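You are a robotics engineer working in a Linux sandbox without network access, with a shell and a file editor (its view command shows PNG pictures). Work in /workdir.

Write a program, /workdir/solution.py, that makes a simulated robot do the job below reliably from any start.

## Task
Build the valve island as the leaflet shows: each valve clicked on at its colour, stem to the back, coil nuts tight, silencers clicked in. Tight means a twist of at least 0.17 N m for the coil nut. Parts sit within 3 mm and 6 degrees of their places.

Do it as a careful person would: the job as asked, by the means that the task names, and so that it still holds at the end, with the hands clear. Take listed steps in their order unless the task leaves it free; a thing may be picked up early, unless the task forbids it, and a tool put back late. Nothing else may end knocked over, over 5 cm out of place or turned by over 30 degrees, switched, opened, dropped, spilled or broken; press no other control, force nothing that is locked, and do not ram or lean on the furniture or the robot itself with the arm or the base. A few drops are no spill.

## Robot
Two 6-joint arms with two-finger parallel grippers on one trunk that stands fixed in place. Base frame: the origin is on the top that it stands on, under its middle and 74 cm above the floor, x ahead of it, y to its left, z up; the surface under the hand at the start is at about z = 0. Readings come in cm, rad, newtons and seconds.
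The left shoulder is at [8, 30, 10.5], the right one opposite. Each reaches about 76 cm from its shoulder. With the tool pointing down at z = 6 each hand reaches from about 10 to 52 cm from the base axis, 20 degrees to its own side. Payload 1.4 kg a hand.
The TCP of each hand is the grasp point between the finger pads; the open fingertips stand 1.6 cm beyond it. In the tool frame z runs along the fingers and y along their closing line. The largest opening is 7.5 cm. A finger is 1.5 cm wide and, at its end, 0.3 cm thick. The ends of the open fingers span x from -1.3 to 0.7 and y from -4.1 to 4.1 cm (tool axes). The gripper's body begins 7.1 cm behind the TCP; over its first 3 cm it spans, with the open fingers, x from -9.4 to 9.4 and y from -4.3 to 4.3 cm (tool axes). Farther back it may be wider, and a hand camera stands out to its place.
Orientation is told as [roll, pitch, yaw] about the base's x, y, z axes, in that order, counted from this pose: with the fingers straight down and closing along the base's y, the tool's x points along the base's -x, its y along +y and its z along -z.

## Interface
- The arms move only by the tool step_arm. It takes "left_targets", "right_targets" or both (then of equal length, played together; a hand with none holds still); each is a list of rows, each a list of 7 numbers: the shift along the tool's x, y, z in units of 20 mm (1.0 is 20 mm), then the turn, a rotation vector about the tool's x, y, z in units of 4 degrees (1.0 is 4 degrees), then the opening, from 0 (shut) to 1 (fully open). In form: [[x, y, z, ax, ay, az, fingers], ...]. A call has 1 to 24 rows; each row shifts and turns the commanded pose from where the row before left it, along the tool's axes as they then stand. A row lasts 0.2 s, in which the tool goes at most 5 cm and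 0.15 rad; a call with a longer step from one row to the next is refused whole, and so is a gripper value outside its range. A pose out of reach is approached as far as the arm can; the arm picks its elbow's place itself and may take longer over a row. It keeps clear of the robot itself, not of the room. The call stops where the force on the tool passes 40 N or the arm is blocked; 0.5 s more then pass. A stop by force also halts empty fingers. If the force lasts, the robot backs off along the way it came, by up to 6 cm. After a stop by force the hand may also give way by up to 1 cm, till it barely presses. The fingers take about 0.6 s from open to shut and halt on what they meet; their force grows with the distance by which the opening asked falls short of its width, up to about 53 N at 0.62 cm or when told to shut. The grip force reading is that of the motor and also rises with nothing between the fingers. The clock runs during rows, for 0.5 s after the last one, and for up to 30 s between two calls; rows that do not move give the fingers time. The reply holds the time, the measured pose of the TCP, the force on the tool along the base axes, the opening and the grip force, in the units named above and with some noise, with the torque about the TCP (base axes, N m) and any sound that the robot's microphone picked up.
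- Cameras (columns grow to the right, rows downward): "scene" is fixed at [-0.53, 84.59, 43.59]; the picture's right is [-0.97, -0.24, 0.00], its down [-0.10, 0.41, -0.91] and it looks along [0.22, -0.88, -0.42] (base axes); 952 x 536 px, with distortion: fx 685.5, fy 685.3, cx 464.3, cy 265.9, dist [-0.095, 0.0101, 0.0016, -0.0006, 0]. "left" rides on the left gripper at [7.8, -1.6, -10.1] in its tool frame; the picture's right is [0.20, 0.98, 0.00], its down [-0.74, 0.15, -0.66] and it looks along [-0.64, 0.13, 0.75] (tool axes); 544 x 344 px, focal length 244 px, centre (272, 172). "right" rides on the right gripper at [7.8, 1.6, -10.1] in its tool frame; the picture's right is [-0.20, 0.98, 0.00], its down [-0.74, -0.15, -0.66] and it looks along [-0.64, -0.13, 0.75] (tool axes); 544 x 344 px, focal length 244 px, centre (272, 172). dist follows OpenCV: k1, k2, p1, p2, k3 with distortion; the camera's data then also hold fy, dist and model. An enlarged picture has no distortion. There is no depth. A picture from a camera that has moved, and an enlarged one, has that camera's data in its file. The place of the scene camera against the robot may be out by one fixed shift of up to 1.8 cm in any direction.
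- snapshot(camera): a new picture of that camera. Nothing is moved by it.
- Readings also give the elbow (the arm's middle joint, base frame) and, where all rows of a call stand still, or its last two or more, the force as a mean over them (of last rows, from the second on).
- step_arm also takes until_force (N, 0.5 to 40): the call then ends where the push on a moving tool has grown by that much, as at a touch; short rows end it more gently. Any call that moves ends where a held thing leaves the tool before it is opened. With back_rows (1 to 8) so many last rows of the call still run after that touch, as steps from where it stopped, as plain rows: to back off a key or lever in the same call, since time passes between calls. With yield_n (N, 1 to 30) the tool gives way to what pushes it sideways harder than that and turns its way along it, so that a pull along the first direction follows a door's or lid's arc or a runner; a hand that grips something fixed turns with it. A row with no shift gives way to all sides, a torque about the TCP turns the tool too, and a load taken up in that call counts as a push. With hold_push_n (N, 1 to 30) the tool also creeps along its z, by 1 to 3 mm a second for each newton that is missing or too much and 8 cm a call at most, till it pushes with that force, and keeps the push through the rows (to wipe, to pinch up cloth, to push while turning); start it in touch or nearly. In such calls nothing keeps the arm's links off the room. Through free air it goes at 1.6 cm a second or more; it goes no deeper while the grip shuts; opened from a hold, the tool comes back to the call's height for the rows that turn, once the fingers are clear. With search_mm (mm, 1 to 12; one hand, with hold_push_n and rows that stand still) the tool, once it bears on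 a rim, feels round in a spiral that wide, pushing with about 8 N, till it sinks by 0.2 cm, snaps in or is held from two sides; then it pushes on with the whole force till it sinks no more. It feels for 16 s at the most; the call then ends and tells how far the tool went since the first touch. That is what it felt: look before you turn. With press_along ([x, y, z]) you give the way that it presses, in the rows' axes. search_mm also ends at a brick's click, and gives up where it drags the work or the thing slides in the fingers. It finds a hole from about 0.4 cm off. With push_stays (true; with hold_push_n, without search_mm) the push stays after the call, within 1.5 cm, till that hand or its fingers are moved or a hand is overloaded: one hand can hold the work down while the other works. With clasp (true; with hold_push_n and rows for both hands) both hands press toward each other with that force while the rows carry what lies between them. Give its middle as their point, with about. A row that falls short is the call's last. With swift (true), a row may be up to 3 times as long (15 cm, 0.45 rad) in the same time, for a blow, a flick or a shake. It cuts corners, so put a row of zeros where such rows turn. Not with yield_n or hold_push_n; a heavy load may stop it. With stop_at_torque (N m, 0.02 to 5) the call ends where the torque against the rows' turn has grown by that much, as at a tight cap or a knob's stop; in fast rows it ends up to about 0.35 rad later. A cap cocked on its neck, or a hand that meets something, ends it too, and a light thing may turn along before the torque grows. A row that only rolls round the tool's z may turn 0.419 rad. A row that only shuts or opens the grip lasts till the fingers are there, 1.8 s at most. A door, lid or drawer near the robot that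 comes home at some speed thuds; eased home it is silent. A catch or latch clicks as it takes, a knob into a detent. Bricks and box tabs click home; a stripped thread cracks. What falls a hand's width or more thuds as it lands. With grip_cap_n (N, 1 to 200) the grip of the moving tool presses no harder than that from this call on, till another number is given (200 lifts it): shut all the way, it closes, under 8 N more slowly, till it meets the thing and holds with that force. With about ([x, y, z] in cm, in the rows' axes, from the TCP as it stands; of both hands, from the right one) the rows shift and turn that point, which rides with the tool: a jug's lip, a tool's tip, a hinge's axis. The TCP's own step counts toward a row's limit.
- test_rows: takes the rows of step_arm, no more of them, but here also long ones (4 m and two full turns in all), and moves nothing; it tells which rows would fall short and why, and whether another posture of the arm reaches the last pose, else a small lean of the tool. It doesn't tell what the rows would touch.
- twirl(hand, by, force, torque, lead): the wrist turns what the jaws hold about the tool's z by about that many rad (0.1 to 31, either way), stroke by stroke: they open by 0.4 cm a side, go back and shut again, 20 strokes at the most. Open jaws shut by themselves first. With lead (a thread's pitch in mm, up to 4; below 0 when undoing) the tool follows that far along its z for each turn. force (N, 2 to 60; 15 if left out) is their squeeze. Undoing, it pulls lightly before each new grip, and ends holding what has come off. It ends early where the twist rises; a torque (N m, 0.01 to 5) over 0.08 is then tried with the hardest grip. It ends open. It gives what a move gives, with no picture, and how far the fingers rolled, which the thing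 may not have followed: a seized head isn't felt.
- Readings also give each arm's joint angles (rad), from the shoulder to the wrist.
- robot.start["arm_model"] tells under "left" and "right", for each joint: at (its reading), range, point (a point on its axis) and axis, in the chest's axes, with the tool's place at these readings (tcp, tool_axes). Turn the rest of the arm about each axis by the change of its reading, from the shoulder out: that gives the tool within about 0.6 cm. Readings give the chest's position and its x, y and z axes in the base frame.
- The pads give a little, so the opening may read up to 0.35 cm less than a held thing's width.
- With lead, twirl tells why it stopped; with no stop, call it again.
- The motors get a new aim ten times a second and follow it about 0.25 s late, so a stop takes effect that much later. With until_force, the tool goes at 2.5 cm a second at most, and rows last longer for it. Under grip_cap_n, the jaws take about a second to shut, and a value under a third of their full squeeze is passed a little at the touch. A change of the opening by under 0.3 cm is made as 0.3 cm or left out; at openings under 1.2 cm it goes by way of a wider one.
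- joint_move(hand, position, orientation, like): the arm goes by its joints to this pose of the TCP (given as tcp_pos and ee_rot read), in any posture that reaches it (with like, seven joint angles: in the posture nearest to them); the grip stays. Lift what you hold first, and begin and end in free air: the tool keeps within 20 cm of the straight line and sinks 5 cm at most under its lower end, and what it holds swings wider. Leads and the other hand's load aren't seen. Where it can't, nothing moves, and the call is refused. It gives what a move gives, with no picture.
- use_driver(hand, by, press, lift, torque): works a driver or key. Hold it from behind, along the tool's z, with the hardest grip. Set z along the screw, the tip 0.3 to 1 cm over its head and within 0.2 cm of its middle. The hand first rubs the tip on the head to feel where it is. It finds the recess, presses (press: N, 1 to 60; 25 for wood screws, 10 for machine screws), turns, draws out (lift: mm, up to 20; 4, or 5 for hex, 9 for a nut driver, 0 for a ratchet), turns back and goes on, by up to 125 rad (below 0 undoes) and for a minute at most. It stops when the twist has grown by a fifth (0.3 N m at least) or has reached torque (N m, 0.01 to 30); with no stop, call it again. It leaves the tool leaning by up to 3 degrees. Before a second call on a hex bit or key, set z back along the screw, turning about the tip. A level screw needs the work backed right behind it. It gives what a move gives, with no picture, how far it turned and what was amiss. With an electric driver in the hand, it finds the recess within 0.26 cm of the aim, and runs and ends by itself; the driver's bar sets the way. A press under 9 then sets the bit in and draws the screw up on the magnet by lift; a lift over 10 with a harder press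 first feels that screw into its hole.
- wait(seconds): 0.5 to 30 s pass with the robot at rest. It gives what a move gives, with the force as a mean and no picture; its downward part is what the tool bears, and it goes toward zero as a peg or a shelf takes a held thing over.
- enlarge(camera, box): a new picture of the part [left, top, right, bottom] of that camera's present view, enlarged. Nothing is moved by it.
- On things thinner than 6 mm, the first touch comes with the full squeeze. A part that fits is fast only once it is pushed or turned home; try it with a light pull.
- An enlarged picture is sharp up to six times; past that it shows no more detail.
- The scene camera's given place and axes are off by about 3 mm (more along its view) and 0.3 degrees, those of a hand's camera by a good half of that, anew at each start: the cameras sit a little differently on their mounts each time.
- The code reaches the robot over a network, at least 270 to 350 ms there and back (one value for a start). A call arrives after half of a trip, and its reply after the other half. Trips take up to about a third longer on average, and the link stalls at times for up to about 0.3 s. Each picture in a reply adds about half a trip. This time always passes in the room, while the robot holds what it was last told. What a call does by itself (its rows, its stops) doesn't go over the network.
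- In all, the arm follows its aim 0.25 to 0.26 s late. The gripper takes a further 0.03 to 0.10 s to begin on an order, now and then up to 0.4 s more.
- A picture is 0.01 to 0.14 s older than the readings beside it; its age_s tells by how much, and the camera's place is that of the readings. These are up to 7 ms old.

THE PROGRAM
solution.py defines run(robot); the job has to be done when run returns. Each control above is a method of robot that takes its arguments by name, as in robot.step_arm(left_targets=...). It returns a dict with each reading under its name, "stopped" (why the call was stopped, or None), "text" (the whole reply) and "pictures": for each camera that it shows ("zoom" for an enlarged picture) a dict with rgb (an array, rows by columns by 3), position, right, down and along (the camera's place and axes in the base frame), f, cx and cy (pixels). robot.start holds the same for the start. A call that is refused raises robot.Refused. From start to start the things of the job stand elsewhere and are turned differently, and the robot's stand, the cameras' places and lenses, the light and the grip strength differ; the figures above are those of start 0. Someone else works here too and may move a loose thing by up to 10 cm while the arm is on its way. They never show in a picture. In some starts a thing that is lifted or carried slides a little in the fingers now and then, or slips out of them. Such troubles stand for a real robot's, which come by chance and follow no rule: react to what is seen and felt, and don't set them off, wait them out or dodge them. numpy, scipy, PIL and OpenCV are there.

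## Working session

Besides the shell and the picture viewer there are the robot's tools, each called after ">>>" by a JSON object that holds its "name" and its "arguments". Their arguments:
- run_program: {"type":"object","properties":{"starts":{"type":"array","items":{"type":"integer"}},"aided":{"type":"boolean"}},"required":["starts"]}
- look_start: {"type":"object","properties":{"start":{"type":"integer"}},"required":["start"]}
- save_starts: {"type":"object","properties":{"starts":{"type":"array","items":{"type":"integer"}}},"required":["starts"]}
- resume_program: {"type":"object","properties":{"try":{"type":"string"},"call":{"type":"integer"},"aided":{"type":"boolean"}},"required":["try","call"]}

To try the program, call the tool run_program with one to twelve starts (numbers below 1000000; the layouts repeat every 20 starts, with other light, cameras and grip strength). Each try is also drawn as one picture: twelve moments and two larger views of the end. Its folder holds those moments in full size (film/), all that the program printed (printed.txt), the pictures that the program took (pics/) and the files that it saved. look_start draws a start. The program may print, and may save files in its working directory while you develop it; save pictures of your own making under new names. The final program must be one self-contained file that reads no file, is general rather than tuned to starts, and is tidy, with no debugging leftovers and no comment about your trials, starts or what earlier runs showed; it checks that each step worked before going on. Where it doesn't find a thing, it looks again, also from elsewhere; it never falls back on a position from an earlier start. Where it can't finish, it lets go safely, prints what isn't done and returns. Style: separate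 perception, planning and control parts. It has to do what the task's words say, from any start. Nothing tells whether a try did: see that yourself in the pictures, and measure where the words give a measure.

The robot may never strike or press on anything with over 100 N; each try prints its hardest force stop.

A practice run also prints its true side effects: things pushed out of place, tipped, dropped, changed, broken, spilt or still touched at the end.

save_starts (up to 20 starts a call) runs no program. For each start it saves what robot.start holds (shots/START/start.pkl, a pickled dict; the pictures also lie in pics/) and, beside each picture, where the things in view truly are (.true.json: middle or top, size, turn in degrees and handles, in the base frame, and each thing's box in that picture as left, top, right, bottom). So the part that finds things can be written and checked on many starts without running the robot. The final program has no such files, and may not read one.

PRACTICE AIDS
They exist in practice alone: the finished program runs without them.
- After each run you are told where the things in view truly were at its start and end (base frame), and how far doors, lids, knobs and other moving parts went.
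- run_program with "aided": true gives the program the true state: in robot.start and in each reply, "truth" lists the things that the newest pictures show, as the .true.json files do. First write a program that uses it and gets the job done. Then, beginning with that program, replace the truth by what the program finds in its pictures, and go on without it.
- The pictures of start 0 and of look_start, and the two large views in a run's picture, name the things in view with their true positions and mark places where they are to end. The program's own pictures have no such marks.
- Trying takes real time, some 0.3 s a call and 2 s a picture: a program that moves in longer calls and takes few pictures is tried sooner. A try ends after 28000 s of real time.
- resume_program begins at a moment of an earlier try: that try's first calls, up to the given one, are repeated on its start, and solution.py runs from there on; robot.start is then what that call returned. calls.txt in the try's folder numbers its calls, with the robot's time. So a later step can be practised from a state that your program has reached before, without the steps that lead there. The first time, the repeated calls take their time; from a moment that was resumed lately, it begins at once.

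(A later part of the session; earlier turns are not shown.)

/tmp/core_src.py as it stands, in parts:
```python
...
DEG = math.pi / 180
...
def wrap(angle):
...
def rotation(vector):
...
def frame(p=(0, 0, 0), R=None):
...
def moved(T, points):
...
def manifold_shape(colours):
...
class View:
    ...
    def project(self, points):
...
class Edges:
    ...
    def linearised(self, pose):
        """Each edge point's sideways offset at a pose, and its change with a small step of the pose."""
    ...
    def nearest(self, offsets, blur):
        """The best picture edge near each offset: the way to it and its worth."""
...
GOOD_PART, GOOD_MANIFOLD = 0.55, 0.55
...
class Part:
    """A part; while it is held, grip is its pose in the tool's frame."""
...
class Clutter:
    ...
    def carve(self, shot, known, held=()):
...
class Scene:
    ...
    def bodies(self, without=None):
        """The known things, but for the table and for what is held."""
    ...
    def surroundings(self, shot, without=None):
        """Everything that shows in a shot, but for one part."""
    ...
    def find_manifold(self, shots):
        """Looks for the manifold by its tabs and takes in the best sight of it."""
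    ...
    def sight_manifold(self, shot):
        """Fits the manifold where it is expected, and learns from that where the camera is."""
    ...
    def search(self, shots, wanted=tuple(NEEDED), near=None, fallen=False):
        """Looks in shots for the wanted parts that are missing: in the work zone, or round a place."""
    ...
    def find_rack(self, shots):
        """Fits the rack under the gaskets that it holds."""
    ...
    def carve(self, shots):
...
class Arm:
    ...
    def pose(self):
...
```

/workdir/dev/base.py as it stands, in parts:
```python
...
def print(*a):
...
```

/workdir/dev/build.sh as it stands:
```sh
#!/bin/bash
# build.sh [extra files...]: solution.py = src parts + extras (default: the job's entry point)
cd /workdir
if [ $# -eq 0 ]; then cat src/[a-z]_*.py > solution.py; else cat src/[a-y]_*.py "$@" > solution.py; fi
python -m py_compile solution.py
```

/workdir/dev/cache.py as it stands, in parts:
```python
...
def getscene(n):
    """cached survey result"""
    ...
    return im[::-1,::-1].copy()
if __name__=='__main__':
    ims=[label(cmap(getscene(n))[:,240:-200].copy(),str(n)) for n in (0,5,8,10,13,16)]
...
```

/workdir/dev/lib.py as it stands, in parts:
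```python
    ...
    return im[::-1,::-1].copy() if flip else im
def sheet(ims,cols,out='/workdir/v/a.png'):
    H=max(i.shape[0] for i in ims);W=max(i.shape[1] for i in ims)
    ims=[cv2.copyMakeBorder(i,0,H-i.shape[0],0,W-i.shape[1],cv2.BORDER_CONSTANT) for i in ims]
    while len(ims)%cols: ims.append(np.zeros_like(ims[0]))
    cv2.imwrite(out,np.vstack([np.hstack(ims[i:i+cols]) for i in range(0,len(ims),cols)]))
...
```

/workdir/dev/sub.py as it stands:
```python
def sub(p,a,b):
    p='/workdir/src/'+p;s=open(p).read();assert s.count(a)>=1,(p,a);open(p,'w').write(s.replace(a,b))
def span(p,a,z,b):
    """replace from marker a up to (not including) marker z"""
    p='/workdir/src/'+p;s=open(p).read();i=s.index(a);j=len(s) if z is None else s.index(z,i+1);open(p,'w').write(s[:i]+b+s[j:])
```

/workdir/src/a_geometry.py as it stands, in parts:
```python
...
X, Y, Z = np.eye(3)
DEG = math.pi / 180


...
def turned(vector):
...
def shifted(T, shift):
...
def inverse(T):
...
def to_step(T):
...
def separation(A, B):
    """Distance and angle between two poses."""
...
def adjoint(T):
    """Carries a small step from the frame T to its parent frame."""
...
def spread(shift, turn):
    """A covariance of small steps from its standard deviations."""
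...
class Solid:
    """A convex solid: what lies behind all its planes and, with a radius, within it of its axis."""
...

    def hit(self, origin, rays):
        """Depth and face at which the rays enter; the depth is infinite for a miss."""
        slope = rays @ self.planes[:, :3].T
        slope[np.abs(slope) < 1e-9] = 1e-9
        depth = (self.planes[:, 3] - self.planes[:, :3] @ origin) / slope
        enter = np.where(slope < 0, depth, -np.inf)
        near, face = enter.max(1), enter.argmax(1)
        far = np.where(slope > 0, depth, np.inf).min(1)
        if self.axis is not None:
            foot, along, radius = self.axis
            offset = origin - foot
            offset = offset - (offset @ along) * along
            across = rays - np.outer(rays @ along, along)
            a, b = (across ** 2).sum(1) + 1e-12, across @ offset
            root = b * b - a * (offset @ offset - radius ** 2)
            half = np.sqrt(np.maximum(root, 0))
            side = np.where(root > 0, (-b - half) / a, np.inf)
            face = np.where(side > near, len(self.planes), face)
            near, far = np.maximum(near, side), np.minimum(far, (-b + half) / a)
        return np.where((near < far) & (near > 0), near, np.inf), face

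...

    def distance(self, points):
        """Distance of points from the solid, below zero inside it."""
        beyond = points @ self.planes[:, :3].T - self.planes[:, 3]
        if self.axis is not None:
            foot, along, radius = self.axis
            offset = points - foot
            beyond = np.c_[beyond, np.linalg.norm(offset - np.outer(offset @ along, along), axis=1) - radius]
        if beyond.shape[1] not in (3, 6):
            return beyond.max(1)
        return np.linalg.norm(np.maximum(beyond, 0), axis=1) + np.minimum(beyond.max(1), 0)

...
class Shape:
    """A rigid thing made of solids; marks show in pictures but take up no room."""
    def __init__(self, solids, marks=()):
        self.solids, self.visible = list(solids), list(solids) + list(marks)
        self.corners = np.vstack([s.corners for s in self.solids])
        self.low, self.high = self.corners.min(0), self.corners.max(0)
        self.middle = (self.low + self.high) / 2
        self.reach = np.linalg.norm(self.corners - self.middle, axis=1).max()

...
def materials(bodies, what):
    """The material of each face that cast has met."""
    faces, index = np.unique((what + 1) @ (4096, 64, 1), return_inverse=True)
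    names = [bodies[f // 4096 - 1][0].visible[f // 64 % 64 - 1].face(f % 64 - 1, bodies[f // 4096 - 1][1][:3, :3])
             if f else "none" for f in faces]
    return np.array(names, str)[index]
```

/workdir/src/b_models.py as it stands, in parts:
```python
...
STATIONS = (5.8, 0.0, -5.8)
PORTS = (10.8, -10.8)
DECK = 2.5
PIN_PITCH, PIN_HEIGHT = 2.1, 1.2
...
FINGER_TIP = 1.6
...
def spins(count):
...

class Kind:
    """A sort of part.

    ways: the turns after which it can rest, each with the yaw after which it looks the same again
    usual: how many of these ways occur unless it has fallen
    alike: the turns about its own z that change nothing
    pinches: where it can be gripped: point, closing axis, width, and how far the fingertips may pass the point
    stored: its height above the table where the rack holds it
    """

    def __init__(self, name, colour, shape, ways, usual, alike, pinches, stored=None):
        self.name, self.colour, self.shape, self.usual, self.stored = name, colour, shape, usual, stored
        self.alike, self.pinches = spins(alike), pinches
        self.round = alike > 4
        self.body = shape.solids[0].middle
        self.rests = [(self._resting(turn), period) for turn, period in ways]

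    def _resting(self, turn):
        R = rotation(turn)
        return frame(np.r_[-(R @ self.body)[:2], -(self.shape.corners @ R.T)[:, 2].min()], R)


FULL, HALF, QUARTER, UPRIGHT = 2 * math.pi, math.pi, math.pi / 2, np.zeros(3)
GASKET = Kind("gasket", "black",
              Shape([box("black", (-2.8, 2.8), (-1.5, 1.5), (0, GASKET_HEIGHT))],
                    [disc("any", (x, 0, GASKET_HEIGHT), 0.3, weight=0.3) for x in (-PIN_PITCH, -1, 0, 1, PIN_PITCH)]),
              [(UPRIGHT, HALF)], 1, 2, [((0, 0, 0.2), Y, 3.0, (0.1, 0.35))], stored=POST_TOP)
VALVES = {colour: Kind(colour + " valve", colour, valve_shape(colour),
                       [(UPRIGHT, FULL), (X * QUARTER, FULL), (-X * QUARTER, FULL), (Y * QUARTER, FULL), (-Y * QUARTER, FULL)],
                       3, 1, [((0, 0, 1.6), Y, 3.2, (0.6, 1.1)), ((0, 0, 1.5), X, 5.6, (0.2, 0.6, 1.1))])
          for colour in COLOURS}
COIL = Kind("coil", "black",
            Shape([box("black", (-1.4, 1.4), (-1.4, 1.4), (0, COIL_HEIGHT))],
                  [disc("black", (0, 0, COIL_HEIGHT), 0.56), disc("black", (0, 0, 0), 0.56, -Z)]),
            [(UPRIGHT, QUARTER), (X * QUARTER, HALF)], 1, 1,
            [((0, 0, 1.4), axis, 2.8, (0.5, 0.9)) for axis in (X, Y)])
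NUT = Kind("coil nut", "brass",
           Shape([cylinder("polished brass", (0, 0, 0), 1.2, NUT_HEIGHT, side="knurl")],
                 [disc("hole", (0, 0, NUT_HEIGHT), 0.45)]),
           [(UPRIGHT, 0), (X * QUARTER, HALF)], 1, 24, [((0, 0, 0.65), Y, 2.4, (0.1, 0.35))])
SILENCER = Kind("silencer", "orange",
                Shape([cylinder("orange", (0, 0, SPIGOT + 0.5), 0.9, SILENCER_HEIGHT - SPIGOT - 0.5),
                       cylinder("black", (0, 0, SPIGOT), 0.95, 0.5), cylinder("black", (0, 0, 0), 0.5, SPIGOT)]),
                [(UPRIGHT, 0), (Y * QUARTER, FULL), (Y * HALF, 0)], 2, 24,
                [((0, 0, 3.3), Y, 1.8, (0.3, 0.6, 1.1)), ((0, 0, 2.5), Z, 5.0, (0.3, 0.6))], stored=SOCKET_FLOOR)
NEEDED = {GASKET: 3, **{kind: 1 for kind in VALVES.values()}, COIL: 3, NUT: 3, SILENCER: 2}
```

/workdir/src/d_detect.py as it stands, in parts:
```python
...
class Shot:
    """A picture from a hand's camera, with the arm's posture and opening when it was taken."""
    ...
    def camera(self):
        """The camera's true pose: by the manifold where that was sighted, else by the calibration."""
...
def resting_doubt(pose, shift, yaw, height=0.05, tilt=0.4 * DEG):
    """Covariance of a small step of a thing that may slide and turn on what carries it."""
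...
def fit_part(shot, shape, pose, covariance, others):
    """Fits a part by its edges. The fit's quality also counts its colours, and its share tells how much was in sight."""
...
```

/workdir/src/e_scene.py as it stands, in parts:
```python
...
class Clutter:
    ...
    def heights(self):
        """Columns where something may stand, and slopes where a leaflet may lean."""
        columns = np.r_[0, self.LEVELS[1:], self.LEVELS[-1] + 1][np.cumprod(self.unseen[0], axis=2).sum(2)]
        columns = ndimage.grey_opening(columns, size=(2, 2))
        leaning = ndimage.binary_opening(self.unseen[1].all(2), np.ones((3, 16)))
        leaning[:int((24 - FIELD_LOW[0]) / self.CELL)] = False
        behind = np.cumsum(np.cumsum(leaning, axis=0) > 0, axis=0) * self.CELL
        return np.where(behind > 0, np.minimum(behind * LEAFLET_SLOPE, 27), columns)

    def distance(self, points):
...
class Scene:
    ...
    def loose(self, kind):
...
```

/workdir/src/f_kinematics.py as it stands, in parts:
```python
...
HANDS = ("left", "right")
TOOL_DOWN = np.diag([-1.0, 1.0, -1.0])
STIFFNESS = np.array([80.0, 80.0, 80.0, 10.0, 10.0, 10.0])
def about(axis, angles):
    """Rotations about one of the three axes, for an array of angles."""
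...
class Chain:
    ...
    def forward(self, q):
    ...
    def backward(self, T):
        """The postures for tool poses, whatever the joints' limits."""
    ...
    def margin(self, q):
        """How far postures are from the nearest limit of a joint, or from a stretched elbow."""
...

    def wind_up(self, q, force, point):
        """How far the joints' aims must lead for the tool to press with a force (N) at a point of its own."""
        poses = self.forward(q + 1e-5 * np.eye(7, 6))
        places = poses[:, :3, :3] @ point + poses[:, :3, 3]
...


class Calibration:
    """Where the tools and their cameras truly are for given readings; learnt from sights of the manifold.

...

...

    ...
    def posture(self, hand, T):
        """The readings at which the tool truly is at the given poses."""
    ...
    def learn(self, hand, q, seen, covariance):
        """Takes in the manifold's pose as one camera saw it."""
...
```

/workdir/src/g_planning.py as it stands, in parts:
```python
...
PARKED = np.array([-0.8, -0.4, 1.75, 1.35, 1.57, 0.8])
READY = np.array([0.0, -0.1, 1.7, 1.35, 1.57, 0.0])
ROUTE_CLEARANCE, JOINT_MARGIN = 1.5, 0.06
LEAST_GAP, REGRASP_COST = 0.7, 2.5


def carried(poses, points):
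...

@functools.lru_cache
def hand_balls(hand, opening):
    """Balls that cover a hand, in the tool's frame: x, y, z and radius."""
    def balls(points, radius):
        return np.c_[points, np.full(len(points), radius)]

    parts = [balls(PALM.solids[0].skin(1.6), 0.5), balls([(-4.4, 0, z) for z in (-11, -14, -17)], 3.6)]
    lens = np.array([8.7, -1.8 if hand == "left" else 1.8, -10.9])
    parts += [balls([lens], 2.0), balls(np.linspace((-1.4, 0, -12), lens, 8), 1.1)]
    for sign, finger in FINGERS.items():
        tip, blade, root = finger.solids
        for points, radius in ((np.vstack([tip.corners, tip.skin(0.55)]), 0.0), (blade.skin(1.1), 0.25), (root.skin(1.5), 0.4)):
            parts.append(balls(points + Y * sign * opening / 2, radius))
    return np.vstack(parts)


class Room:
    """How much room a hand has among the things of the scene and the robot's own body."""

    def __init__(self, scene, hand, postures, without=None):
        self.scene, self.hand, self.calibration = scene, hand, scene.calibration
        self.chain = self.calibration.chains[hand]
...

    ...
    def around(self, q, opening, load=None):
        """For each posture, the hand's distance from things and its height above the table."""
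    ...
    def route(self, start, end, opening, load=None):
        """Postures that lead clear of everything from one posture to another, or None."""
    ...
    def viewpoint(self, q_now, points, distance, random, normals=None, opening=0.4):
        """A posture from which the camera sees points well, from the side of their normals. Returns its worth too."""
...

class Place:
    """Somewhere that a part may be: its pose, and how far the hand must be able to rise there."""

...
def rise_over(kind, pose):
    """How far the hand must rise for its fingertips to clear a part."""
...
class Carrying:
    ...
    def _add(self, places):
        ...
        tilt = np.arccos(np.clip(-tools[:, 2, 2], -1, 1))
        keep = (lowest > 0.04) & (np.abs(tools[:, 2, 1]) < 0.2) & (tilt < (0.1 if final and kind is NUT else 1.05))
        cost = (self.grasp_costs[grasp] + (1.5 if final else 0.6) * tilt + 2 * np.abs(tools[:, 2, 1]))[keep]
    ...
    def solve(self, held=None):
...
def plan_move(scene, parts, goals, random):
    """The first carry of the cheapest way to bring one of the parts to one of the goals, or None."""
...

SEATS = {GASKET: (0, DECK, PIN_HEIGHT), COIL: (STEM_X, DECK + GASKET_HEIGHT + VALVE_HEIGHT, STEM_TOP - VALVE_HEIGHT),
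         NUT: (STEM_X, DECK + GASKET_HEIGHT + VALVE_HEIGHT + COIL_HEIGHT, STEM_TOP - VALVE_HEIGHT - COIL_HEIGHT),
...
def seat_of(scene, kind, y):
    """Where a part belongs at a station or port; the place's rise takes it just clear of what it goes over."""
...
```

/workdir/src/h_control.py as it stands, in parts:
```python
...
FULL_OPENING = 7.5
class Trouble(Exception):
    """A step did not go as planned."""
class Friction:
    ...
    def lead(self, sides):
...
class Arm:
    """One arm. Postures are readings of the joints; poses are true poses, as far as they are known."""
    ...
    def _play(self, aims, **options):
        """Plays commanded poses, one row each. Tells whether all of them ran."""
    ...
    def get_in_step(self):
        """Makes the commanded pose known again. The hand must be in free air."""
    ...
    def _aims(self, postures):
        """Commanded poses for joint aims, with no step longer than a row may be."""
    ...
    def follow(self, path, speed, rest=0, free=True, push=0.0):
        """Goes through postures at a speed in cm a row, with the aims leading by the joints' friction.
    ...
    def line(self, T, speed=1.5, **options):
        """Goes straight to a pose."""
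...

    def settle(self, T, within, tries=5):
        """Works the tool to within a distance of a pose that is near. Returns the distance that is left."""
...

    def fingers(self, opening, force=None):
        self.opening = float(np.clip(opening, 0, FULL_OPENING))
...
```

```bash
cd /workdir/dev; python - <<'E'
from sub import *
sub('e_scene.py','''        behind = np.cumsum(''','''        columns[ndimage.binary_dilation(leaning, np.ones((11, 3)))] = 0
        behind = np.cumsum(''')
span('b_models.py','class Kind:','    def __init__','''class Kind:
    """A sort of part.

    ways: the turns after which it can rest, each with the yaw after which it looks the same again
    usual: how many of these ways occur unless it has fallen
    alike: the turns about its own z that change nothing
    pinches: where it can be gripped: point, closing axis, width, how far the fingertips may pass the point,
        and how far they may be off to a side
    stored: its height above the table where the rack holds it
    """

''')
sub('b_models.py','[((0, 0, 0.2), Y, 3.0, (0.1, 0.35))]','[((0, 0, 0.2), Y, 3.0, (0.45,), 0)]')
sub('b_models.py','[((0, 0, 1.6), Y, 3.2, (0.6, 1.1)), ((0, 0, 1.5), X, 5.6, (0.2, 0.6, 1.1))]','[((0, 0, 1.6), Y, 3.2, (0.6, 1.1), 0), ((0, 0, 1.5), X, 5.6, (0.2, 0.6, 1.1), 0.7)]')
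sub('b_models.py','axis, 2.8, (0.5, 0.9))','axis, 2.8, (0.3, 0.9), 0.6)')
sub('b_models.py','Y, 2.4, (0.1, 0.35))','Y, 2.4, (0.1, 0.35), 0)')
sub('b_models.py','[((0, 0, 3.3), Y, 1.8, (0.3, 0.6, 1.1)), ((0, 0, 2.5), Z, 5.0, (0.3, 0.6))]','[((0, 0, 3.5), Y, 1.8, (0.5, 1.1), 0), ((0, 0, 2.5), Z, 5.0, (0.2, 0.6), 0.4)]')
span('g_planning.py','@functools.lru_cache\ndef grasps_of','class Place:','''@functools.lru_cache
def grasps_of(kind):
    """All grasps of a kind of part: the tool's pose in the part's frame, the width gripped, and a cost."""
    poses, widths, costs = [], [], []
    for point, axis, width, depths, aside in kind.pinches:
        balls = hand_balls("left", round(width + LEAST_GAP, 1))
        endwise = axis[2] != 0
        closings = (axis,) if kind.round and not endwise else (axis, -axis)
        steps = range(1 if kind.round and endwise else 48)
        for closing, step, depth, side in itertools.product(closings, steps, depths, sorted({-aside, 0, aside})):
            z = rotation(axis * step * 7.5 * DEG) @ (X if endwise else -Z)
            x = np.cross(closing, z)
            T = frame(point + (depth - FINGER_TIP) * z + side * x, np.c_[x, closing, z])
            if (kind.shape.distance(moved(T, balls[:, :3])) - balls[:, 3]).min() > 0.2:
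                poses.append(T)
                widths.append(width)
                costs.append(0.5 * (1 - depth / max(depths)) + 0.3 * (width > 4) + 0.6 * (side != 0))
    return np.array(poses), np.array(widths), np.array(costs)


''')
sub('b_models.py','''        self.alike, self.pinches = spins(alike), pinches''','''        self.alike, self.pinches = spins(alike), pinches''')
sub('b_models.py','2, 24,\n','2, 36,\n')
sub('g_planning.py','SEATS = {GASKET: (0, DECK, PIN_HEIGHT)','SEATS = {GASKET: (0, DECK + 0.6, PIN_HEIGHT - 0.6)')
sub('g_planning.py','''(tilt < (0.1 if final and kind is NUT else 1.05))''','''(tilt < (MOST_TILT.get(kind, 0.3) if final else 1.05))''')
sub('g_planning.py','''LEAST_GAP, REGRASP_COST = 0.7, 2.5
''','''LEAST_GAP, REGRASP_COST = 0.7, 2.5
MOST_TILT = {NUT: 0.1, GASKET: 0.45, SILENCER: 0.95}
''')
E
cat > p1.py <<'E'
from cache import *
def describe(m):
    T=m.tool;U=m.put;f=lambda T:'t%d y%d'%(math.degrees(math.acos(-T[2,2]))*(1 if T[2,0]>0 else -1),wrap(math.atan2(T[1,1],T[0,1])-QUARTER)/DEG)
    return '%s %s w%.1f c%.1f [%s]->%s%s [%s]'%(m.part.kind.name[:6],m.hand[0],m.width,m.cost,f(T),'GOAL' if m.place.final else 'spot','^' if m.place.pose[2,2]>.5 else '_',f(U))
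def dry(sc,rng):
    for kinds in ([GASKET],list(VALVES.values()),[COIL],[NUT],[SILENCER]):
      for kind in kinds:
        ys=list(PORTS if kind is SILENCER else STATIONS) if len(kinds)==1 else [STATIONS[sc.colours.index(kind.colour)]]
        o=[];t=time.time()
        while ys and sc.loose(kind) and len(o)<9:
            goals=[seat_of(sc,kind,y) for y in ys];m=plan_move(sc,sc.loose(kind),goals,rng)
            if m is None: o.append('NO PLAN %s %s'%(kind.name,[p.middle for p in sc.loose(kind)]));break
            if m.cost>2.5: o.append(describe(m))
            m.part.pose=m.place.pose
            if m.place.final: m.part.mounted=True;ys.pop(goals.index(m.place))
        if o: print('  %.1fs'%(time.time()-t),' | '.join(o))
if __name__=='__main__':
  print({k.name:len(grasps_of(k)[0]) for k in NEEDED},len(hand_balls('left',3.0)))
  for n in sys.argv[1:]:
    print(n);dry(getscene(n),np.random.default_rng(0))
E
time python p1.py 5 8 10 13 16 19
```

```text
{'gasket': 60, 'red valve': 168, 'yellow valve': 168, 'blue valve': 168, 'coil': 336, 'coil nut': 96, 'silencer': 70} 527
5
  1.3s yellow l w5.6 c10.1 [t0 y-2]->spot_ [t0 y-150] | yellow l w5.6 c6.2 [t37 y-150]->spot^ [t-52 y-9]
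  1.5s blue v l w5.6 c10.1 [t0 y28]->spot_ [t0 y-9] | blue v r w5.6 c6.2 [t37 y170]->spot^ [t-52 y49]
  1.5s silenc r w5.0 c9.1 [t-20 y-8]->spot_ [t0 y29] | silenc r w1.8 c2.7 [t-45 y-60]->GOAL^ [t45 y-60]
8
  1.0s yellow l w5.6 c11.6 [t0 y2]->spot_ [t0 y-110] | yellow l w5.6 c6.3 [t37 y69]->spot^ [t-52 y49]
  1.0s coil r w2.8 c4.2 [t0 y47]->spot^ [t0 y20]
  1.3s silenc r w1.8 c2.7 [t-44 y0]->GOAL^ [t45 y-49] | silenc r w5.0 c8.6 [t10 y160]->spot_ [t0 y129] | silenc l w1.8 c2.8 [t-45 y-140]->GOAL^ [t45 y80]
10
  0.7s gasket l w3.0 c2.6 [t-14 y0]->GOAL^ [t-14 y0]
  1.5s red va l w5.6 c10.1 [t0 y32]->spot_ [t0 y-170] | red va r w5.6 c6.2 [t37 y-170]->spot^ [t-52 y9]
  0.7s silenc r w1.8 c4.8 [t-37 y70]->GOAL^ [t52 y-169]
13
  1.3s red va r w5.6 c12.8 [t0 y-62]->spot_ [t0 y90] | red va r w5.6 c6.2 [t37 y-90]->spot^ [t-52 y30]
  1.2s blue v l w5.6 c10.1 [t0 y-105]->spot_ [t0 y-110] | blue v l w5.6 c6.3 [t37 y-110]->spot^ [t-52 y-90]
  0.6s coil r w2.8 c4.3 [t0 y-13]->spot^ [t0 y-80]
  1.1s silenc r w5.0 c7.7 [t-19 y-2]->spot_ [t0 y170] | silenc l w1.8 c2.7 [t-45 y-100]->GOAL^ [t45 y49]
16
  1.2s red va l w5.6 c10.4 [t0 y33]->spot_ [t0 y109] | red va l w5.6 c6.2 [t37 y109]->spot^ [t-52 y-70]
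  2.1s coil n l w2.4 c2.7 [t0 y-163]->GOAL^ [t0 y0]
  3.3s silenc r w5.0 c6.0 [t-9 y-44]->spot_ [t0 y109] | silenc r w1.8 c2.7 [t-45 y20]->GOAL^ [t45 y-40] | silenc l w5.0 c6.7 [t-29 y4]->spot_ [t0 y-30] | silenc l w1.8 c2.7 [t-45 y-120]->GOAL^ [t45 y59]
19
013_start19 shots 14 sighted 6 man [29.409 -2.16   0.001] rack [48.021  2.901] t [ 1.8 12.7  0.6] missing {}
  0.6s gasket r w3.0 c3.0 [t-22 y0]->GOAL^ [t-22 y0]
  1.1s red va l w5.6 c10.5 [t-7 y-76]->spot_ [t-7 y49] | red va l w5.6 c6.2 [t37 y49]->spot^ [t-52 y-9]
  1.2s yellow l w5.6 c10.1 [t0 y60]->spot_ [t0 y-110] | yellow l w5.6 c6.2 [t37 y69]->spot^ [t-52 y30]
  0.6s coil r w2.8 c3.0 [t-7 y-90]->GOAL^ [t-7 y90]
  0.6s silenc r w1.8 c3.1 [t-45 y47]->GOAL^ [t45 y170]
real	1m4.350s
user	1m20.022s
sys	0m0.628s
```

```bash
cd /workdir/dev; python - <<'E'
from sub import *
# settle by pulses
span('h_control.py','    def settle(self','    def fingers(','''    def settle(self, T, within, tries=6):
        """Works the tool to a pose that is near, in pulses that just overcome the joints' friction."""
        for _ in range(tries):
            start, error, way = self.q, self.posture(T) - self.q, T[:3, 3] - self.pose[:3, 3]
            if np.linalg.norm(way * (1, 1, 0.3)) < within and np.abs(error[3:]).max() < 0.012:
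                return
            slope = self.chain.slope(start, np.zeros(3))
            error[3:] *= np.abs(error[3:]) > 0.008
            error[:3] = np.linalg.solve(slope[:3].T, way - error[3:] @ slope[3:])
            error[:3] *= np.abs(error[:3]) * np.linalg.norm(slope[:3], axis=1) > 0.02
            sides = np.sign(error)
            pulse = start + 0.7 * error + self.friction.lead(sides)
            if not self._play(self._aims(np.array([pulse] * 3 + [start + error + self.friction.lead(0)]))):
                return
            self.friction.learn(pulse - self.q, sides, (self.q - start) * sides > 0.001, 0.03)

    def press(self, T, force, point, rows=4):
        """Aims at a pose, and beyond it so far that a point of the tool presses with a force."""
        q = self.posture(T)
        push = self.chain.wind_up(q, force, point)
        aim = q + push + self.friction.lead(np.clip(push / 0.005, -1, 1))
        aims = self._aims(np.linspace(self.chain.backward(self.aim), aim, rows + 1)[1:])
        return self._play(aims + aims[-1:])

    def relax(self):
        """Lets the joints' aims rest where the joints are."""
        aims = np.linspace(self.chain.backward(self.aim), self.q + self.friction.lead(0), 4)[1:]
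        self._play(self._aims(aims))

''')
span('f_kinematics.py','    def wind_up(','class Calibration','''    def slope(self, q, point):
        """How a point of the tool moves with each joint."""
        poses = self.forward(q + 1e-5 * np.eye(7, 6))
        places = poses[:, :3, :3] @ point + poses[:, :3, 3]
        return (places[:6] - places[6]) / 1e-5

    def wind_up(self, q, force, point):
        """How far the joints' aims must lead for the tool to press with a force (N) at a point of its own."""
        return self.slope(q, point) @ force / 100 / STIFFNESS


''')
sub('a_geometry.py','''    def hit(self, origin, rays):''','''    def placed(self, T):
        """The same solid at a pose."""
        normals = self.planes[:, :3] @ T[:3, :3].T
        axis = self.axis and (moved(T, self.axis[0]), T[:3, :3] @ self.axis[1], self.axis[2])
        solid = Solid(self.material, np.c_[normals, self.planes[:, 3] + normals @ T[:3, 3]], moved(T, self.corners),
                      [moved(T, line) for line in self.lines], axis, self.rims, self.weight)
        solid.side_material = self.side_material
        return solid

    def hit(self, origin, rays):''')
sub('a_geometry.py','''    def distance(self, points):
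        return np.min([s.distance(points) for s in self.solids], axis=0)
''','''    def distance(self, points):
        return np.min([s.distance(points) for s in self.solids], axis=0)

    def joined(self, other, T):
        """This shape with another fixed to it at a pose."""
        return Shape(self.solids + [s.placed(T) for s in other.solids], self.marks + [s.placed(T) for s in other.marks])
''')
sub('a_geometry.py','''        self.solids, self.visible = list(solids), list(solids) + list(marks)
''','''        self.solids, self.marks = list(solids), list(marks)
        self.visible = self.solids + self.marks
''')
sub('a_geometry.py','''    faces, index = np.unique((what + 1) @ (4096, 64, 1), return_inverse=True)
    names = [bodies[f // 4096 - 1][0].visible[f // 64 % 64 - 1].face(f % 64 - 1, bodies[f // 4096 - 1][1][:3, :3])
             if f else "none" for f in faces]
''','''    _, first, index = np.unique((what + 1) @ (65536, 256, 1), return_index=True, return_inverse=True)
    names = ["none" if body < 0 else bodies[body][0].visible[solid].face(face, bodies[body][1][:3, :3])
             for body, solid, face in what[first]]
''')
E
cat > ../src/i_skills.py <<'E'


# ======================================================================================
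# Control: looking, travelling, taking and setting down
# ======================================================================================

SURVEY = np.array([[0.5, -0.3, 1.9, 1.4, 2.3, -1.8], [0.5, 0, 1.7, 1.3, 1.1, 1.8], [0.2, 0, 1.7, 1.3, 0.9, 1.6],
                   [0, -0.3, 1.9, 1.4, 1.2, 1.3], [-0.5, 0, 1.5, 1.3, 1.3, 1.3], [-0.6, -0.1, 1.7, 1.4, 1.1, 1.8]])
RISEN = np.array([0, 0, 1.55, 1.35, 1.57, 0])
SHUT, TRAVEL_SPEED = 0.4, 3.5
FIRM_GRIP, SOFT_GRIP = 200, 14


class Worker:
    """The two arms with their cameras. One arm works at a time; the other is parked."""

    def __init__(self, robot):
        self.robot, self.calibration = robot, Calibration(robot.start)
        self.scene, self.random = Scene(self.calibration), np.random.default_rng(0)
        self.arms = {hand: Arm(robot, hand, self.calibration) for hand in HANDS}
        self.balance, self.held = {}, None

    def room(self, arm, without=None):
        return Room(self.scene, arm.hand, {hand: other.q for hand, other in self.arms.items()}, without)

    def shoot(self, arm, points=None):
        """Takes a picture; if points are given, one that is enlarged round them."""
        if points is None:
            picture = self.robot.snapshot(camera=arm.hand)["pictures"][arm.hand]
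        else:
            lens = self.robot.start["pictures"][arm.hand]
            box = zoom_box(lens, moved(inverse(self.calibration.camera(arm.hand, arm.q)), points))
            picture = self.robot.enlarge(camera=arm.hand, box=box)["pictures"]["zoom"]
        shot = Shot(picture, arm.hand, arm.width, self.calibration, self.balance.get(arm.hand))
        if points is None:
            self.balance[arm.hand] = shot.view.balance
        keep(shot, picture)  #dev
        return shot

    def travel(self, arm, q, opening=None):
        """Takes an arm to a posture by a free route, after parking the other."""
        for other in self.arms.values():
            if other is not arm and q is not PARKED:
                self.park(other)
        load = None if self.held is None else moved(self.held.grip, self.held.kind.shape.skin)
        arm.get_in_step()
        widest = arm.width if opening is None else max(arm.width, opening)
        path = self.room(arm).route(arm.q, q, widest, load)
        if path is None:
            raise Trouble("no free route")
        if opening is not None:
            arm.opening = opening
        if not arm.follow(path, TRAVEL_SPEED, rest=1):
            raise Trouble("the arm was stopped on its way")

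    def park(self, arm):
        if np.abs(arm.q - PARKED).max() > 0.1:
            self.travel(arm, PARKED)

    def look_at(self, points, distance, normals=None, hands=HANDS):
        """Takes a picture of points from the best viewpoint of either hand. Returns None if there is none."""
        views = []
        for hand in hands:
            room = Room(self.scene, hand, dict.fromkeys(HANDS, PARKED))
            views.append((*room.viewpoint(self.arms[hand].q, points, distance, self.random, normals), hand))
        _, q, hand = max(views, key=lambda view: view[0])
        if q is None:
            return None
        self.travel(self.arms[hand], q, SHUT)
        shot = self.shoot(self.arms[hand])
        self.scene.sight_manifold(shot)
        return shot

    def survey(self):
        """Looks over the table with both hands, calibrates them on the manifold and finds the parts."""
        scene, shots = self.scene, {hand: [] for hand in HANDS}
        for hand, arm in self.arms.items():
            arm.opening = SHUT
            arm.follow(RISEN[None], TRAVEL_SPEED)
            for q in SURVEY:
                arm.follow(q[None], TRAVEL_SPEED, rest=1)
                shots[hand].append(self.shoot(arm))
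            arm.follow(PARKED[None], TRAVEL_SPEED)
        found = [hand for hand in HANDS if scene.find_manifold(shots[hand])]
        if not found:
            raise Trouble("the manifold was not found")
        for shot in sum((shots[hand] for hand in found), []):
            if shot.sighted is None:
                scene.sight_manifold(shot)
        for hand in sorted(HANDS, key=found.count):
            arm = self.arms[hand]
            for q in manifold_views(scene, hand):
                arm.follow(np.array([READY, q] if np.abs(arm.q - PARKED).max() < 0.1 else [q]), TRAVEL_SPEED, rest=1)
                shot = self.shoot(arm)
                shots[hand].append(shot)
                if hand in found:
                    scene.sight_manifold(shot)
                elif scene.find_manifold([shot]):
                    found.append(hand)
            arm.follow(np.array([READY, PARKED]), TRAVEL_SPEED)
        shots = sum((shots[hand] for hand in found), [])
        log("survey", found, [s.sighted is not None for s in shots])  #dev
        scene.search(shots, [GASKET])
        scene.find_rack(shots)
        scene.search(shots)
        scene.carve(shots)

    def _opening(self, arm, move):
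        """The widest opening for which there is room round a grasp."""
        room, q = self.room(arm, move.part), arm.posture(move.tool)[None]
        openings = np.minimum(move.width + np.array([2.0, 1.5, 1.1, LEAST_GAP]), FULL_OPENING)
        return next((opening for opening in openings if room.around(q, opening)[0][0] > 0.35), openings[-1])

    def take(self, move):
        """Goes over a part, makes sure of where it is, grips it and lifts it."""
        arm, part, scene = self.arms[move.hand], move.part, self.scene
        rise, grasp = rise_over(part.kind, part.pose), inverse(part.pose) @ move.tool
        self.travel(arm, arm.posture(shifted(move.tool, rise * Z)), self._opening(arm, move))
        planned = part.pose
        self.locate(arm, part)
        tool = part.pose @ grasp
        log("take", part.kind.name, move.hand, "shift", (part.pose - planned)[:3, 3], "q %.2f" % part.quality, truth_of(part))  #dev
        if separation(tool, move.tool)[0] > 0.8 or separation(tool, move.tool)[1] > 12 * DEG:
            raise Trouble("the %s has moved" % part.kind.name)
        arm.line(shifted(tool, rise * Z))
        arm.line(tool, 1.0, rest=1)
        arm.settle(tool, 0.15, tries=3)
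        log("  at grasp", (arm.pose - tool)[:3, 3])  #dev
        arm.fingers(0, SOFT_GRIP if part.kind is GASKET else FIRM_GRIP)
        log("  width", arm.width, arm.reply[arm.hand + "_grasp_force"])  #dev
        if abs(arm.width - move.width + 0.1) > 0.4:
            arm.fingers(move.width + LEAST_GAP)
            arm.line(shifted(tool, rise * Z), free=False)
            raise Trouble("the %s was not gripped well" % part.kind.name)
        part.grip, self.held = inverse(grasp), part
        arm.line(shifted(arm.pose, rise * Z), 1.0, rest=1, free=False)
        self.see_grip(self.shoot(arm, moved(arm.pose @ part.grip, 1.3 * part.kind.shape.corners)))

    def locate(self, arm, part):
        """Finds the pose of a part that lies under the hand."""
        shot = self.shoot(arm, moved(part.pose, part.kind.shape.middle + (part.kind.shape.reach + 1.5) * CROSS))
        fit = fit_part(shot, part.kind.shape, part.pose, resting_doubt(part.pose, 0.4, 6 * DEG), self.scene.surroundings(shot, part))
        show(shot, fit)  #dev
        if fit.quality < GOOD_PART:
            raise Trouble("the %s is not where it was" % part.kind.name)
        part.pose, part.quality = fit.pose, fit.quality

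    def see_grip(self, shot):
        """Measures how the held part sits in the fingers."""
        part, tool = self.held, shot.tool
        lever = adjoint(inverse(part.grip))
        doubt = lever @ spread((0.3, 0.15, 0.3), (1.5 * DEG, 5 * DEG, 1.5 * DEG)) @ lever.T
        fit = fit_part(shot, part.kind.shape, tool @ part.grip, doubt, self.scene.surroundings(shot, part))
        log("  grip", "q %.2f share %.2f" % (fit.quality, fit.share), to_step(inverse(tool) @ fit.pose @ inverse(part.grip)) * (1, 1, 1, 57, 57, 57))  #dev
        show(shot, fit)  #dev
        part.grip = inverse(tool) @ fit.pose
        return fit

    def release(self, arm, pose, rise, gap=1.2):
        """Lets go of the held part, which then lies at a pose, and rises."""
        part, self.held = self.held, None
        part.pose, part.grip = pose, None
        arm.fingers(arm.width + gap)
        arm.line(shifted(arm.pose, rise * Z), 1.0, rest=1, free=False)

    def set_down(self, move):
        arm, part = self.arms[move.hand], self.held
        tool = nearest_tool(part.kind, move.place.pose, part.grip, move.put)
        self.travel(arm, arm.posture(shifted(tool, move.place.rise * Z)))
        arm.line(shifted(tool, -0.15 * Z), 0.8, rest=1, free=False)
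        self.release(arm, move.place.pose, move.place.rise)
E
cat >> ../src/g_planning.py <<'E'


def nearest_tool(kind, pose, grip, near):
    """The tool pose that has a held part at a pose: of those that are alike, the nearest to another."""
    if kind.round:
        R = (inverse(pose) @ near @ grip)[:3, :3]
        return pose @ turned(Z * math.atan2(R[1, 0] - R[0, 1], R[0, 0] + R[1, 1])) @ inverse(grip)
    return min(pose @ kind.alike @ inverse(grip), key=lambda tool: separation(tool, near)[1])


def manifold_views(scene, hand):
    """Postures high over the manifold, much like those in which the hand will work on it."""
    chain, side = scene.calibration.chains[hand], 1 if hand == "left" else -1
    tools = [scene.manifold @ frame((x, side * y, 15), about(2, side * yaw) @ TOOL_DOWN)
             for x, y, yaw in ((-2, 9, 0.5), (-2, 0, 0), (-3, -6, -0.5))]
    return [q for q in chain.backward(np.array(tools)) if chain.margin(q) > 0.02]
E
cat >> ../src/d_detect.py <<'E'


def zoom_box(lens, points):
    """The part of a picture, of the picture's own shape, that holds points given in the camera's frame."""
    size = np.array(lens["rgb"].shape[1::-1])
    pixels = np.clip((lens["cx"], lens["cy"]) + lens["f"] * points[:, :2] / np.maximum(points[:, 2:], 1), 0, size)
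    extent = np.rint(size * np.clip((np.ptp(pixels, axis=0) / size).max(), 0.25, 1))
    corner = np.rint(np.clip((pixels.min(0) + pixels.max(0) - extent) / 2, 0, size - extent))
    return np.r_[corner, corner + extent].astype(int).tolist()
E
python - <<'E'
from sub import *
sub('a_geometry.py','DEG = math.pi / 180\n','CROSS = np.vstack([np.eye(3), -np.eye(3)])\nDEG = math.pi / 180\n')
E
cat > logp.py <<'E'

import builtins,pickle,time,os
np.set_printoptions(precision=2,suppress=True,linewidth=170)
_LOG=open('log.txt','w');_T0=time.time();DEV=dict(n=0,truth=[],robot=None,calls=0,time=0)
def log(*a): builtins.print('[%d c%d p%d]'%(DEV['time'],DEV['calls'],DEV['n']),*a,file=_LOG,flush=True)
class Spy:
    def __init__(s,r): s._r=r;s.start=r.start;s.Refused=r.Refused;DEV['robot']=s
    def __getattr__(s,n):
        f=getattr(s._r,n)
        def g(**k):
            DEV['calls']+=1;r=f(**k);DEV['time']=r.get('time_s',DEV['time'])
            if r.get('pictures'): DEV['truth']=r.get('truth') or []
            if r.get('stopped'): log('   STOPPED',n,r['stopped'])
            for l in r['text'].split('\n'):
                if 'sound' in l.lower() or 'heard' in l.lower() or 'click' in l or 'thud' in l or 'reach' in l: log('   TEXT',l[:200])
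            return r
        return g
def keep(shot,picture):
    DEV['n']+=1;shot.n=DEV['n'];shot.fits=[];shot.truth=DEV['truth']
_NAMES={'black gasket':'gasket','solenoid coil':'coil'}
def truth_of(part,pose=None):
    c=moved(part.pose if pose is None else pose,part.kind.shape.middle)
    o=[o for o in DEV['truth'] if _NAMES.get(o['name'],o['name'])==part.kind.name]
    if not o: return ''
    o=min(o,key=lambda o:np.linalg.norm(c-o['centre']))
    return 'TRUTH %s yaw %s tilt %s err %s'%(o['centre'],o['yaw'],o['tilt'],c-o['centre'])
def show(shot,fit):
    view=shot.view;shot.fits.append(fit)
    im=np.clip(view.rgb*view.balance,0,255).astype(np.uint8)[:,:,::-1].copy()
    for f in shot.fits:
        e=f.edges
        if e is None: continue
        px=view.project(moved(inverse(e.camera)@f.pose,e.points));w=e.nearest(e.linearised(f.pose)[0],1.5)[1]
        for p,k in zip(px,w): cv2.circle(im,(int((p[0]-.5)*16),int((p[1]-.5)*16)),12,(0,255,0) if k>.4 else (255,0,255),-1,cv2.LINE_AA,4)
    cv2.imwrite('f%03d.jpg'%shot.n,im[::-1,::-1],[1,90])
def save_state(w,name):
    sc=w.scene
    pickle.dump(dict(calls=DEV['calls'],n=DEV['n'],cal=w.calibration.__dict__|{'chains':{h:c.__dict__ for h,c in w.calibration.chains.items()}},colours=sc.colours,rack=sc.rack,unseen=np.packbits(sc.clutter.unseen),balance=w.balance,
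        parts=[p.__dict__|{'kind':p.kind.name} for p in sc.parts],arms={h:{k:v for k,v in a.__dict__.items() if k in('opening','in_step','aim','q','width')}|{'fr':a.friction.__dict__} for h,a in w.arms.items()},
        lens={h:{k:v for k,v in w.lenses[h].items()} for h in HANDS}),open('state_%s.pkl'%name,'wb'))
    log('STATE',name)
def load_state(w,data):
    c=pickle.loads(data);sc=w.scene
    for h,d in c['cal'].pop('chains').items(): w.calibration.chains[h].__dict__.update(d)
    w.calibration.__dict__.update(c['cal']);sc.colours=c['colours'];sc.manifold_shape=manifold_shape(sc.colours);sc.rack=c['rack']
    sc.clutter.unseen=np.unpackbits(c['unseen'])[:sc.clutter.unseen.size].reshape(sc.clutter.unseen.shape)>0;w.balance=c['balance'];w.lenses=c['lens']
    K={k.name:k for k in NEEDED}
    for d in c['parts']:
        p=Part(None,None,0);p.__dict__.update(d);p.kind=K[d['kind']];sc.parts.append(p)
        if p.grip is not None: w.held=p
    for h,d in c['arms'].items(): w.arms[h].friction.__dict__.update(d.pop('fr'));w.arms[h].__dict__.update(d)
    DEV['calls']=c['calls'];DEV['n']=c['n']
E
python - <<'E'
from sub import *
sub('i_skills.py','''            lens = self.robot.start["pictures"][arm.hand]
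            box = zoom_box(lens, ''','''            box = zoom_box(self.lenses[arm.hand], ''')
sub('i_skills.py','''        self.balance, self.held = {}, None
''','''        self.lenses = {hand: lens_of(robot.start["pictures"][hand]) for hand in HANDS}
        self.balance, self.held = {}, None
''')
span('d_detect.py','def zoom_box','    extent =','''def lens_of(picture):
    return {"size": np.array(picture["rgb"].shape[1::-1]), "centre": (picture["cx"], picture["cy"]), "f": picture["f"]}


def zoom_box(lens, points):
    """The part of a picture, of the picture's own shape, that holds points given in the camera's frame."""
    size = lens["size"]
    pixels = np.clip(lens["centre"] + lens["f"] * points[:, :2] / np.maximum(points[:, 2:], 1), 0, size)
''')
E
cat > e1.py <<'E'
def run(robot):
    robot=Spy(robot);w=Worker(robot);sc=w.scene
    w.survey()
    for p in sc.parts: log(p.kind.name,p.middle,'%.2f'%p.quality,p.label if p.kind is COIL else '')
    save_state(w,'survey')
    goals=[seat_of(sc,GASKET,y) for y in STATIONS]
    m=plan_move(sc,sc.loose(GASKET),goals,w.random)
    w.take(m);arm=w.arms[m.hand]
    tool=nearest_tool(GASKET,m.place.pose,m.part.grip,m.put)
    w.travel(arm,arm.posture(shifted(tool,m.place.rise*Z)))
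    log('goal',m.place.pose[:3,3]);save_state(w,'hover')
    shot=w.shoot(arm,moved(m.place.pose,CROSS*6));log(sc.sight_manifold(shot));w.see_grip(shot)
E
./build.sh dev/logp.py dev/e1.py
```

```text
(no output)
```

>>> {"name": "run_program", "arguments": {"starts": [10], "aided": true}}

```text
start 10: the program ran to its end; ended at 145 s after 55 calls; force stops 0; side effects: island gasket2 is still touched; picture: runs/014_start10/film.png
truly, at the start (base frame, cm): black gasket middle [43.2, 18.8, 1.6], turned -90.0 degrees; solenoid coil middle [11.4, -9.3, 1.4], turned -30.0 degrees; black gasket middle [43.2, 12.8, 1.6], turned -90.0 degrees; solenoid coil middle [30.1, -11.6, 1.4], turned 71.0 degrees; black gasket middle [43.2, 6.8, 1.6], turned -90.0 degrees; solenoid coil middle [36.2, -5.1, 1.4], turned 145.0 degrees; red valve middle [33.1, 7.1, 1.6], turned 32.0 degrees; coil nut middle [17.2, 10.6, 0.7], turned 7.0 degrees; yellow valve middle [26.0, 27.3, 3.4], turned -64.0 degrees; coil nut middle [36.5, 22.5, 0.7], turned -172.0 degrees; blue valve middle [34.2, 15.8, 3.4], turned -81.0 degrees; coil nut middle [34.6, 29.4, 0.7], turned 117.0 degrees; silencer middle [43.2, 0.8, 2.9], turned -90.0 degrees; silencer middle [37.6, -14.6, 0.9], turned -110.0 degrees; new element middle [20.7, -29.0, 1.7], turned -90.0 degrees; filter bowl middle [20.7, -42.0, 8.2], turned -90.0 degrees
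truly, at the end (base frame, cm): black gasket middle [43.2, 18.8, 1.6], turned -90.0 degrees; solenoid coil middle [11.4, -9.3, 1.4], turned -30.0 degrees; black gasket middle [43.2, 12.8, 1.6], turned -90.0 degrees; solenoid coil middle [30.1, -11.6, 1.4], turned 71.0 degrees; black gasket middle [24.2, 7.9, 4.8], turned -89.0 degrees; solenoid coil middle [36.2, -5.1, 1.4], turned 145.0 degrees; red valve middle [33.1, 7.1, 1.6], turned 32.0 degrees; coil nut middle [17.2, 10.6, 0.7], turned 7.0 degrees; yellow valve middle [26.0, 27.3, 3.4], turned -64.0 degrees; coil nut middle [36.5, 22.5, 0.7], turned -172.0 degrees; blue valve middle [34.2, 15.8, 3.4], turned -81.0 degrees; coil nut middle [34.6, 29.4, 0.7], turned 117.0 degrees; silencer middle [43.2, 0.8, 2.9], turned -90.0 degrees; silencer middle [37.6, -14.6, 0.9], turned -110.0 degrees; baffle nut middle [20.7, -42.0, 9.4], turned -90.0 degrees; filter bowl middle [20.7, -42.0, 8.2], turned -90.0 degrees
```

```bash
cd /workdir/runs/014_start10; cat log.txt; ls; tail -3 calls.txt | cut -c1-200; cat > /workdir/dev/m.sh <<'E'
#!/bin/bash
# m.sh run cols n1 n2 ... : sheet of fitted pictures
d=$(ls -d /workdir/runs/$1* | head -1); c=$2; shift 2
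python - $d $c "$@" <<'P'
import sys,cv2,numpy as np,glob,os
d=sys.argv[1];c=int(sys.argv[2]);ims=[]
for n in sys.argv[3:]:
    f=d+'/f%03d.jpg'%int(n) if n.isdigit() else d+'/'+n
    im=cv2.imread(f)
    if im is None: print('no',f);continue
    cv2.putText(im,n,(3,14),0,.5,(0,0,0),3);cv2.putText(im,n,(3,14),0,.5,(255,255,255),1);ims.append(im)
H=max(i.shape[0] for i in ims);W=max(i.shape[1] for i in ims)
ims=[cv2.copyMakeBorder(i,0,H-i.shape[0],0,W-i.shape[1],0) for i in ims]
while len(ims)%c: ims.append(ims[0]*0)
cv2.imwrite('/workdir/v/a.png',np.vstack([np.hstack(ims[i:i+c]) for i in range(0,len(ims),c)]))
P
E
chmod +x /workdir/dev/m.sh; /workdir/dev/m.sh 014 3 $(ls f*.jpg)
```

```text
[109 c46 p16] survey ['left', 'right'] [False, True, True, True, False, True, True, True, True, False, True, True, False, False, False, True]
[109 c46 p16] coil [36.28 -4.92  1.38] 0.91 [ 0.19 -1.61  0.    0.  ]
[109 c46 p16] coil [ 30.22 -11.56   1.38] 0.89 [-0.41 -1.6  -1.63 -0.6 ]
[109 c46 p16] gasket [43.22  6.98  1.6 ] 0.76 
[109 c46 p16] coil [11.71 -9.2   1.38] 0.75 [ 0.   -0.01 -1.42 -1.93]
[109 c46 p16] gasket [43.24 13.    1.6 ] 0.73 
[109 c46 p16] gasket [43.05 18.97  1.6 ] 0.68 
[109 c46 p16] red valve [31.95  6.57  1.61] 0.83 
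[109 c46 p16] yellow valve [26.08 27.42  1.92] 0.83 
[109 c46 p16] blue valve [34.22 15.93  1.93] 0.88 
[109 c46 p16] coil nut [36.35 22.59  0.63] 0.85 
[109 c46 p16] coil nut [17.3  10.71  0.63] 0.83 
[109 c46 p16] coil nut [34.51 29.57  0.62] 0.83 
[109 c46 p16] silencer [43.22  1.02  3.83] 0.76 
[109 c46 p16] silencer [ 37.24 -15.71   0.92] 0.67 
[109 c46 p16] STATE survey
[131 c48 p17] take gasket left shift [ 0.07 -0.17 -0.08] q 0.95 TRUTH [43.2, 6.8, 1.6] yaw -90.0 tilt 0 err [ 0.1   0.01 -0.08]
[135 c50 p17]   at grasp [-0.07  0.01 -0.07]
[138 c51 p17]   width 2.95 14.1
[140 c53 p18]   grip q 0.85 share 0.99 [-0.14  0.08 -0.34 -0.66 -0.37  0.47]
[144 c54 p18] goal [24.28  7.94  3.1 ]
[144 c54 p18] STATE hover
[144 c55 p19] True
[144 c55 p19]   grip q 0.90 share 0.98 [ 0.01  0.02  0.03 -0.24 -0.08 -0.11]
calls.txt
f017.jpg
f018.jpg
f019.jpg
film
film.png
log.txt
pics
printed.txt
solution.py
state_hover.pkl
state_survey.pkl
53 140.7 s enlarge
54 144.5 s step_arm
55 144.8 s enlarge
```

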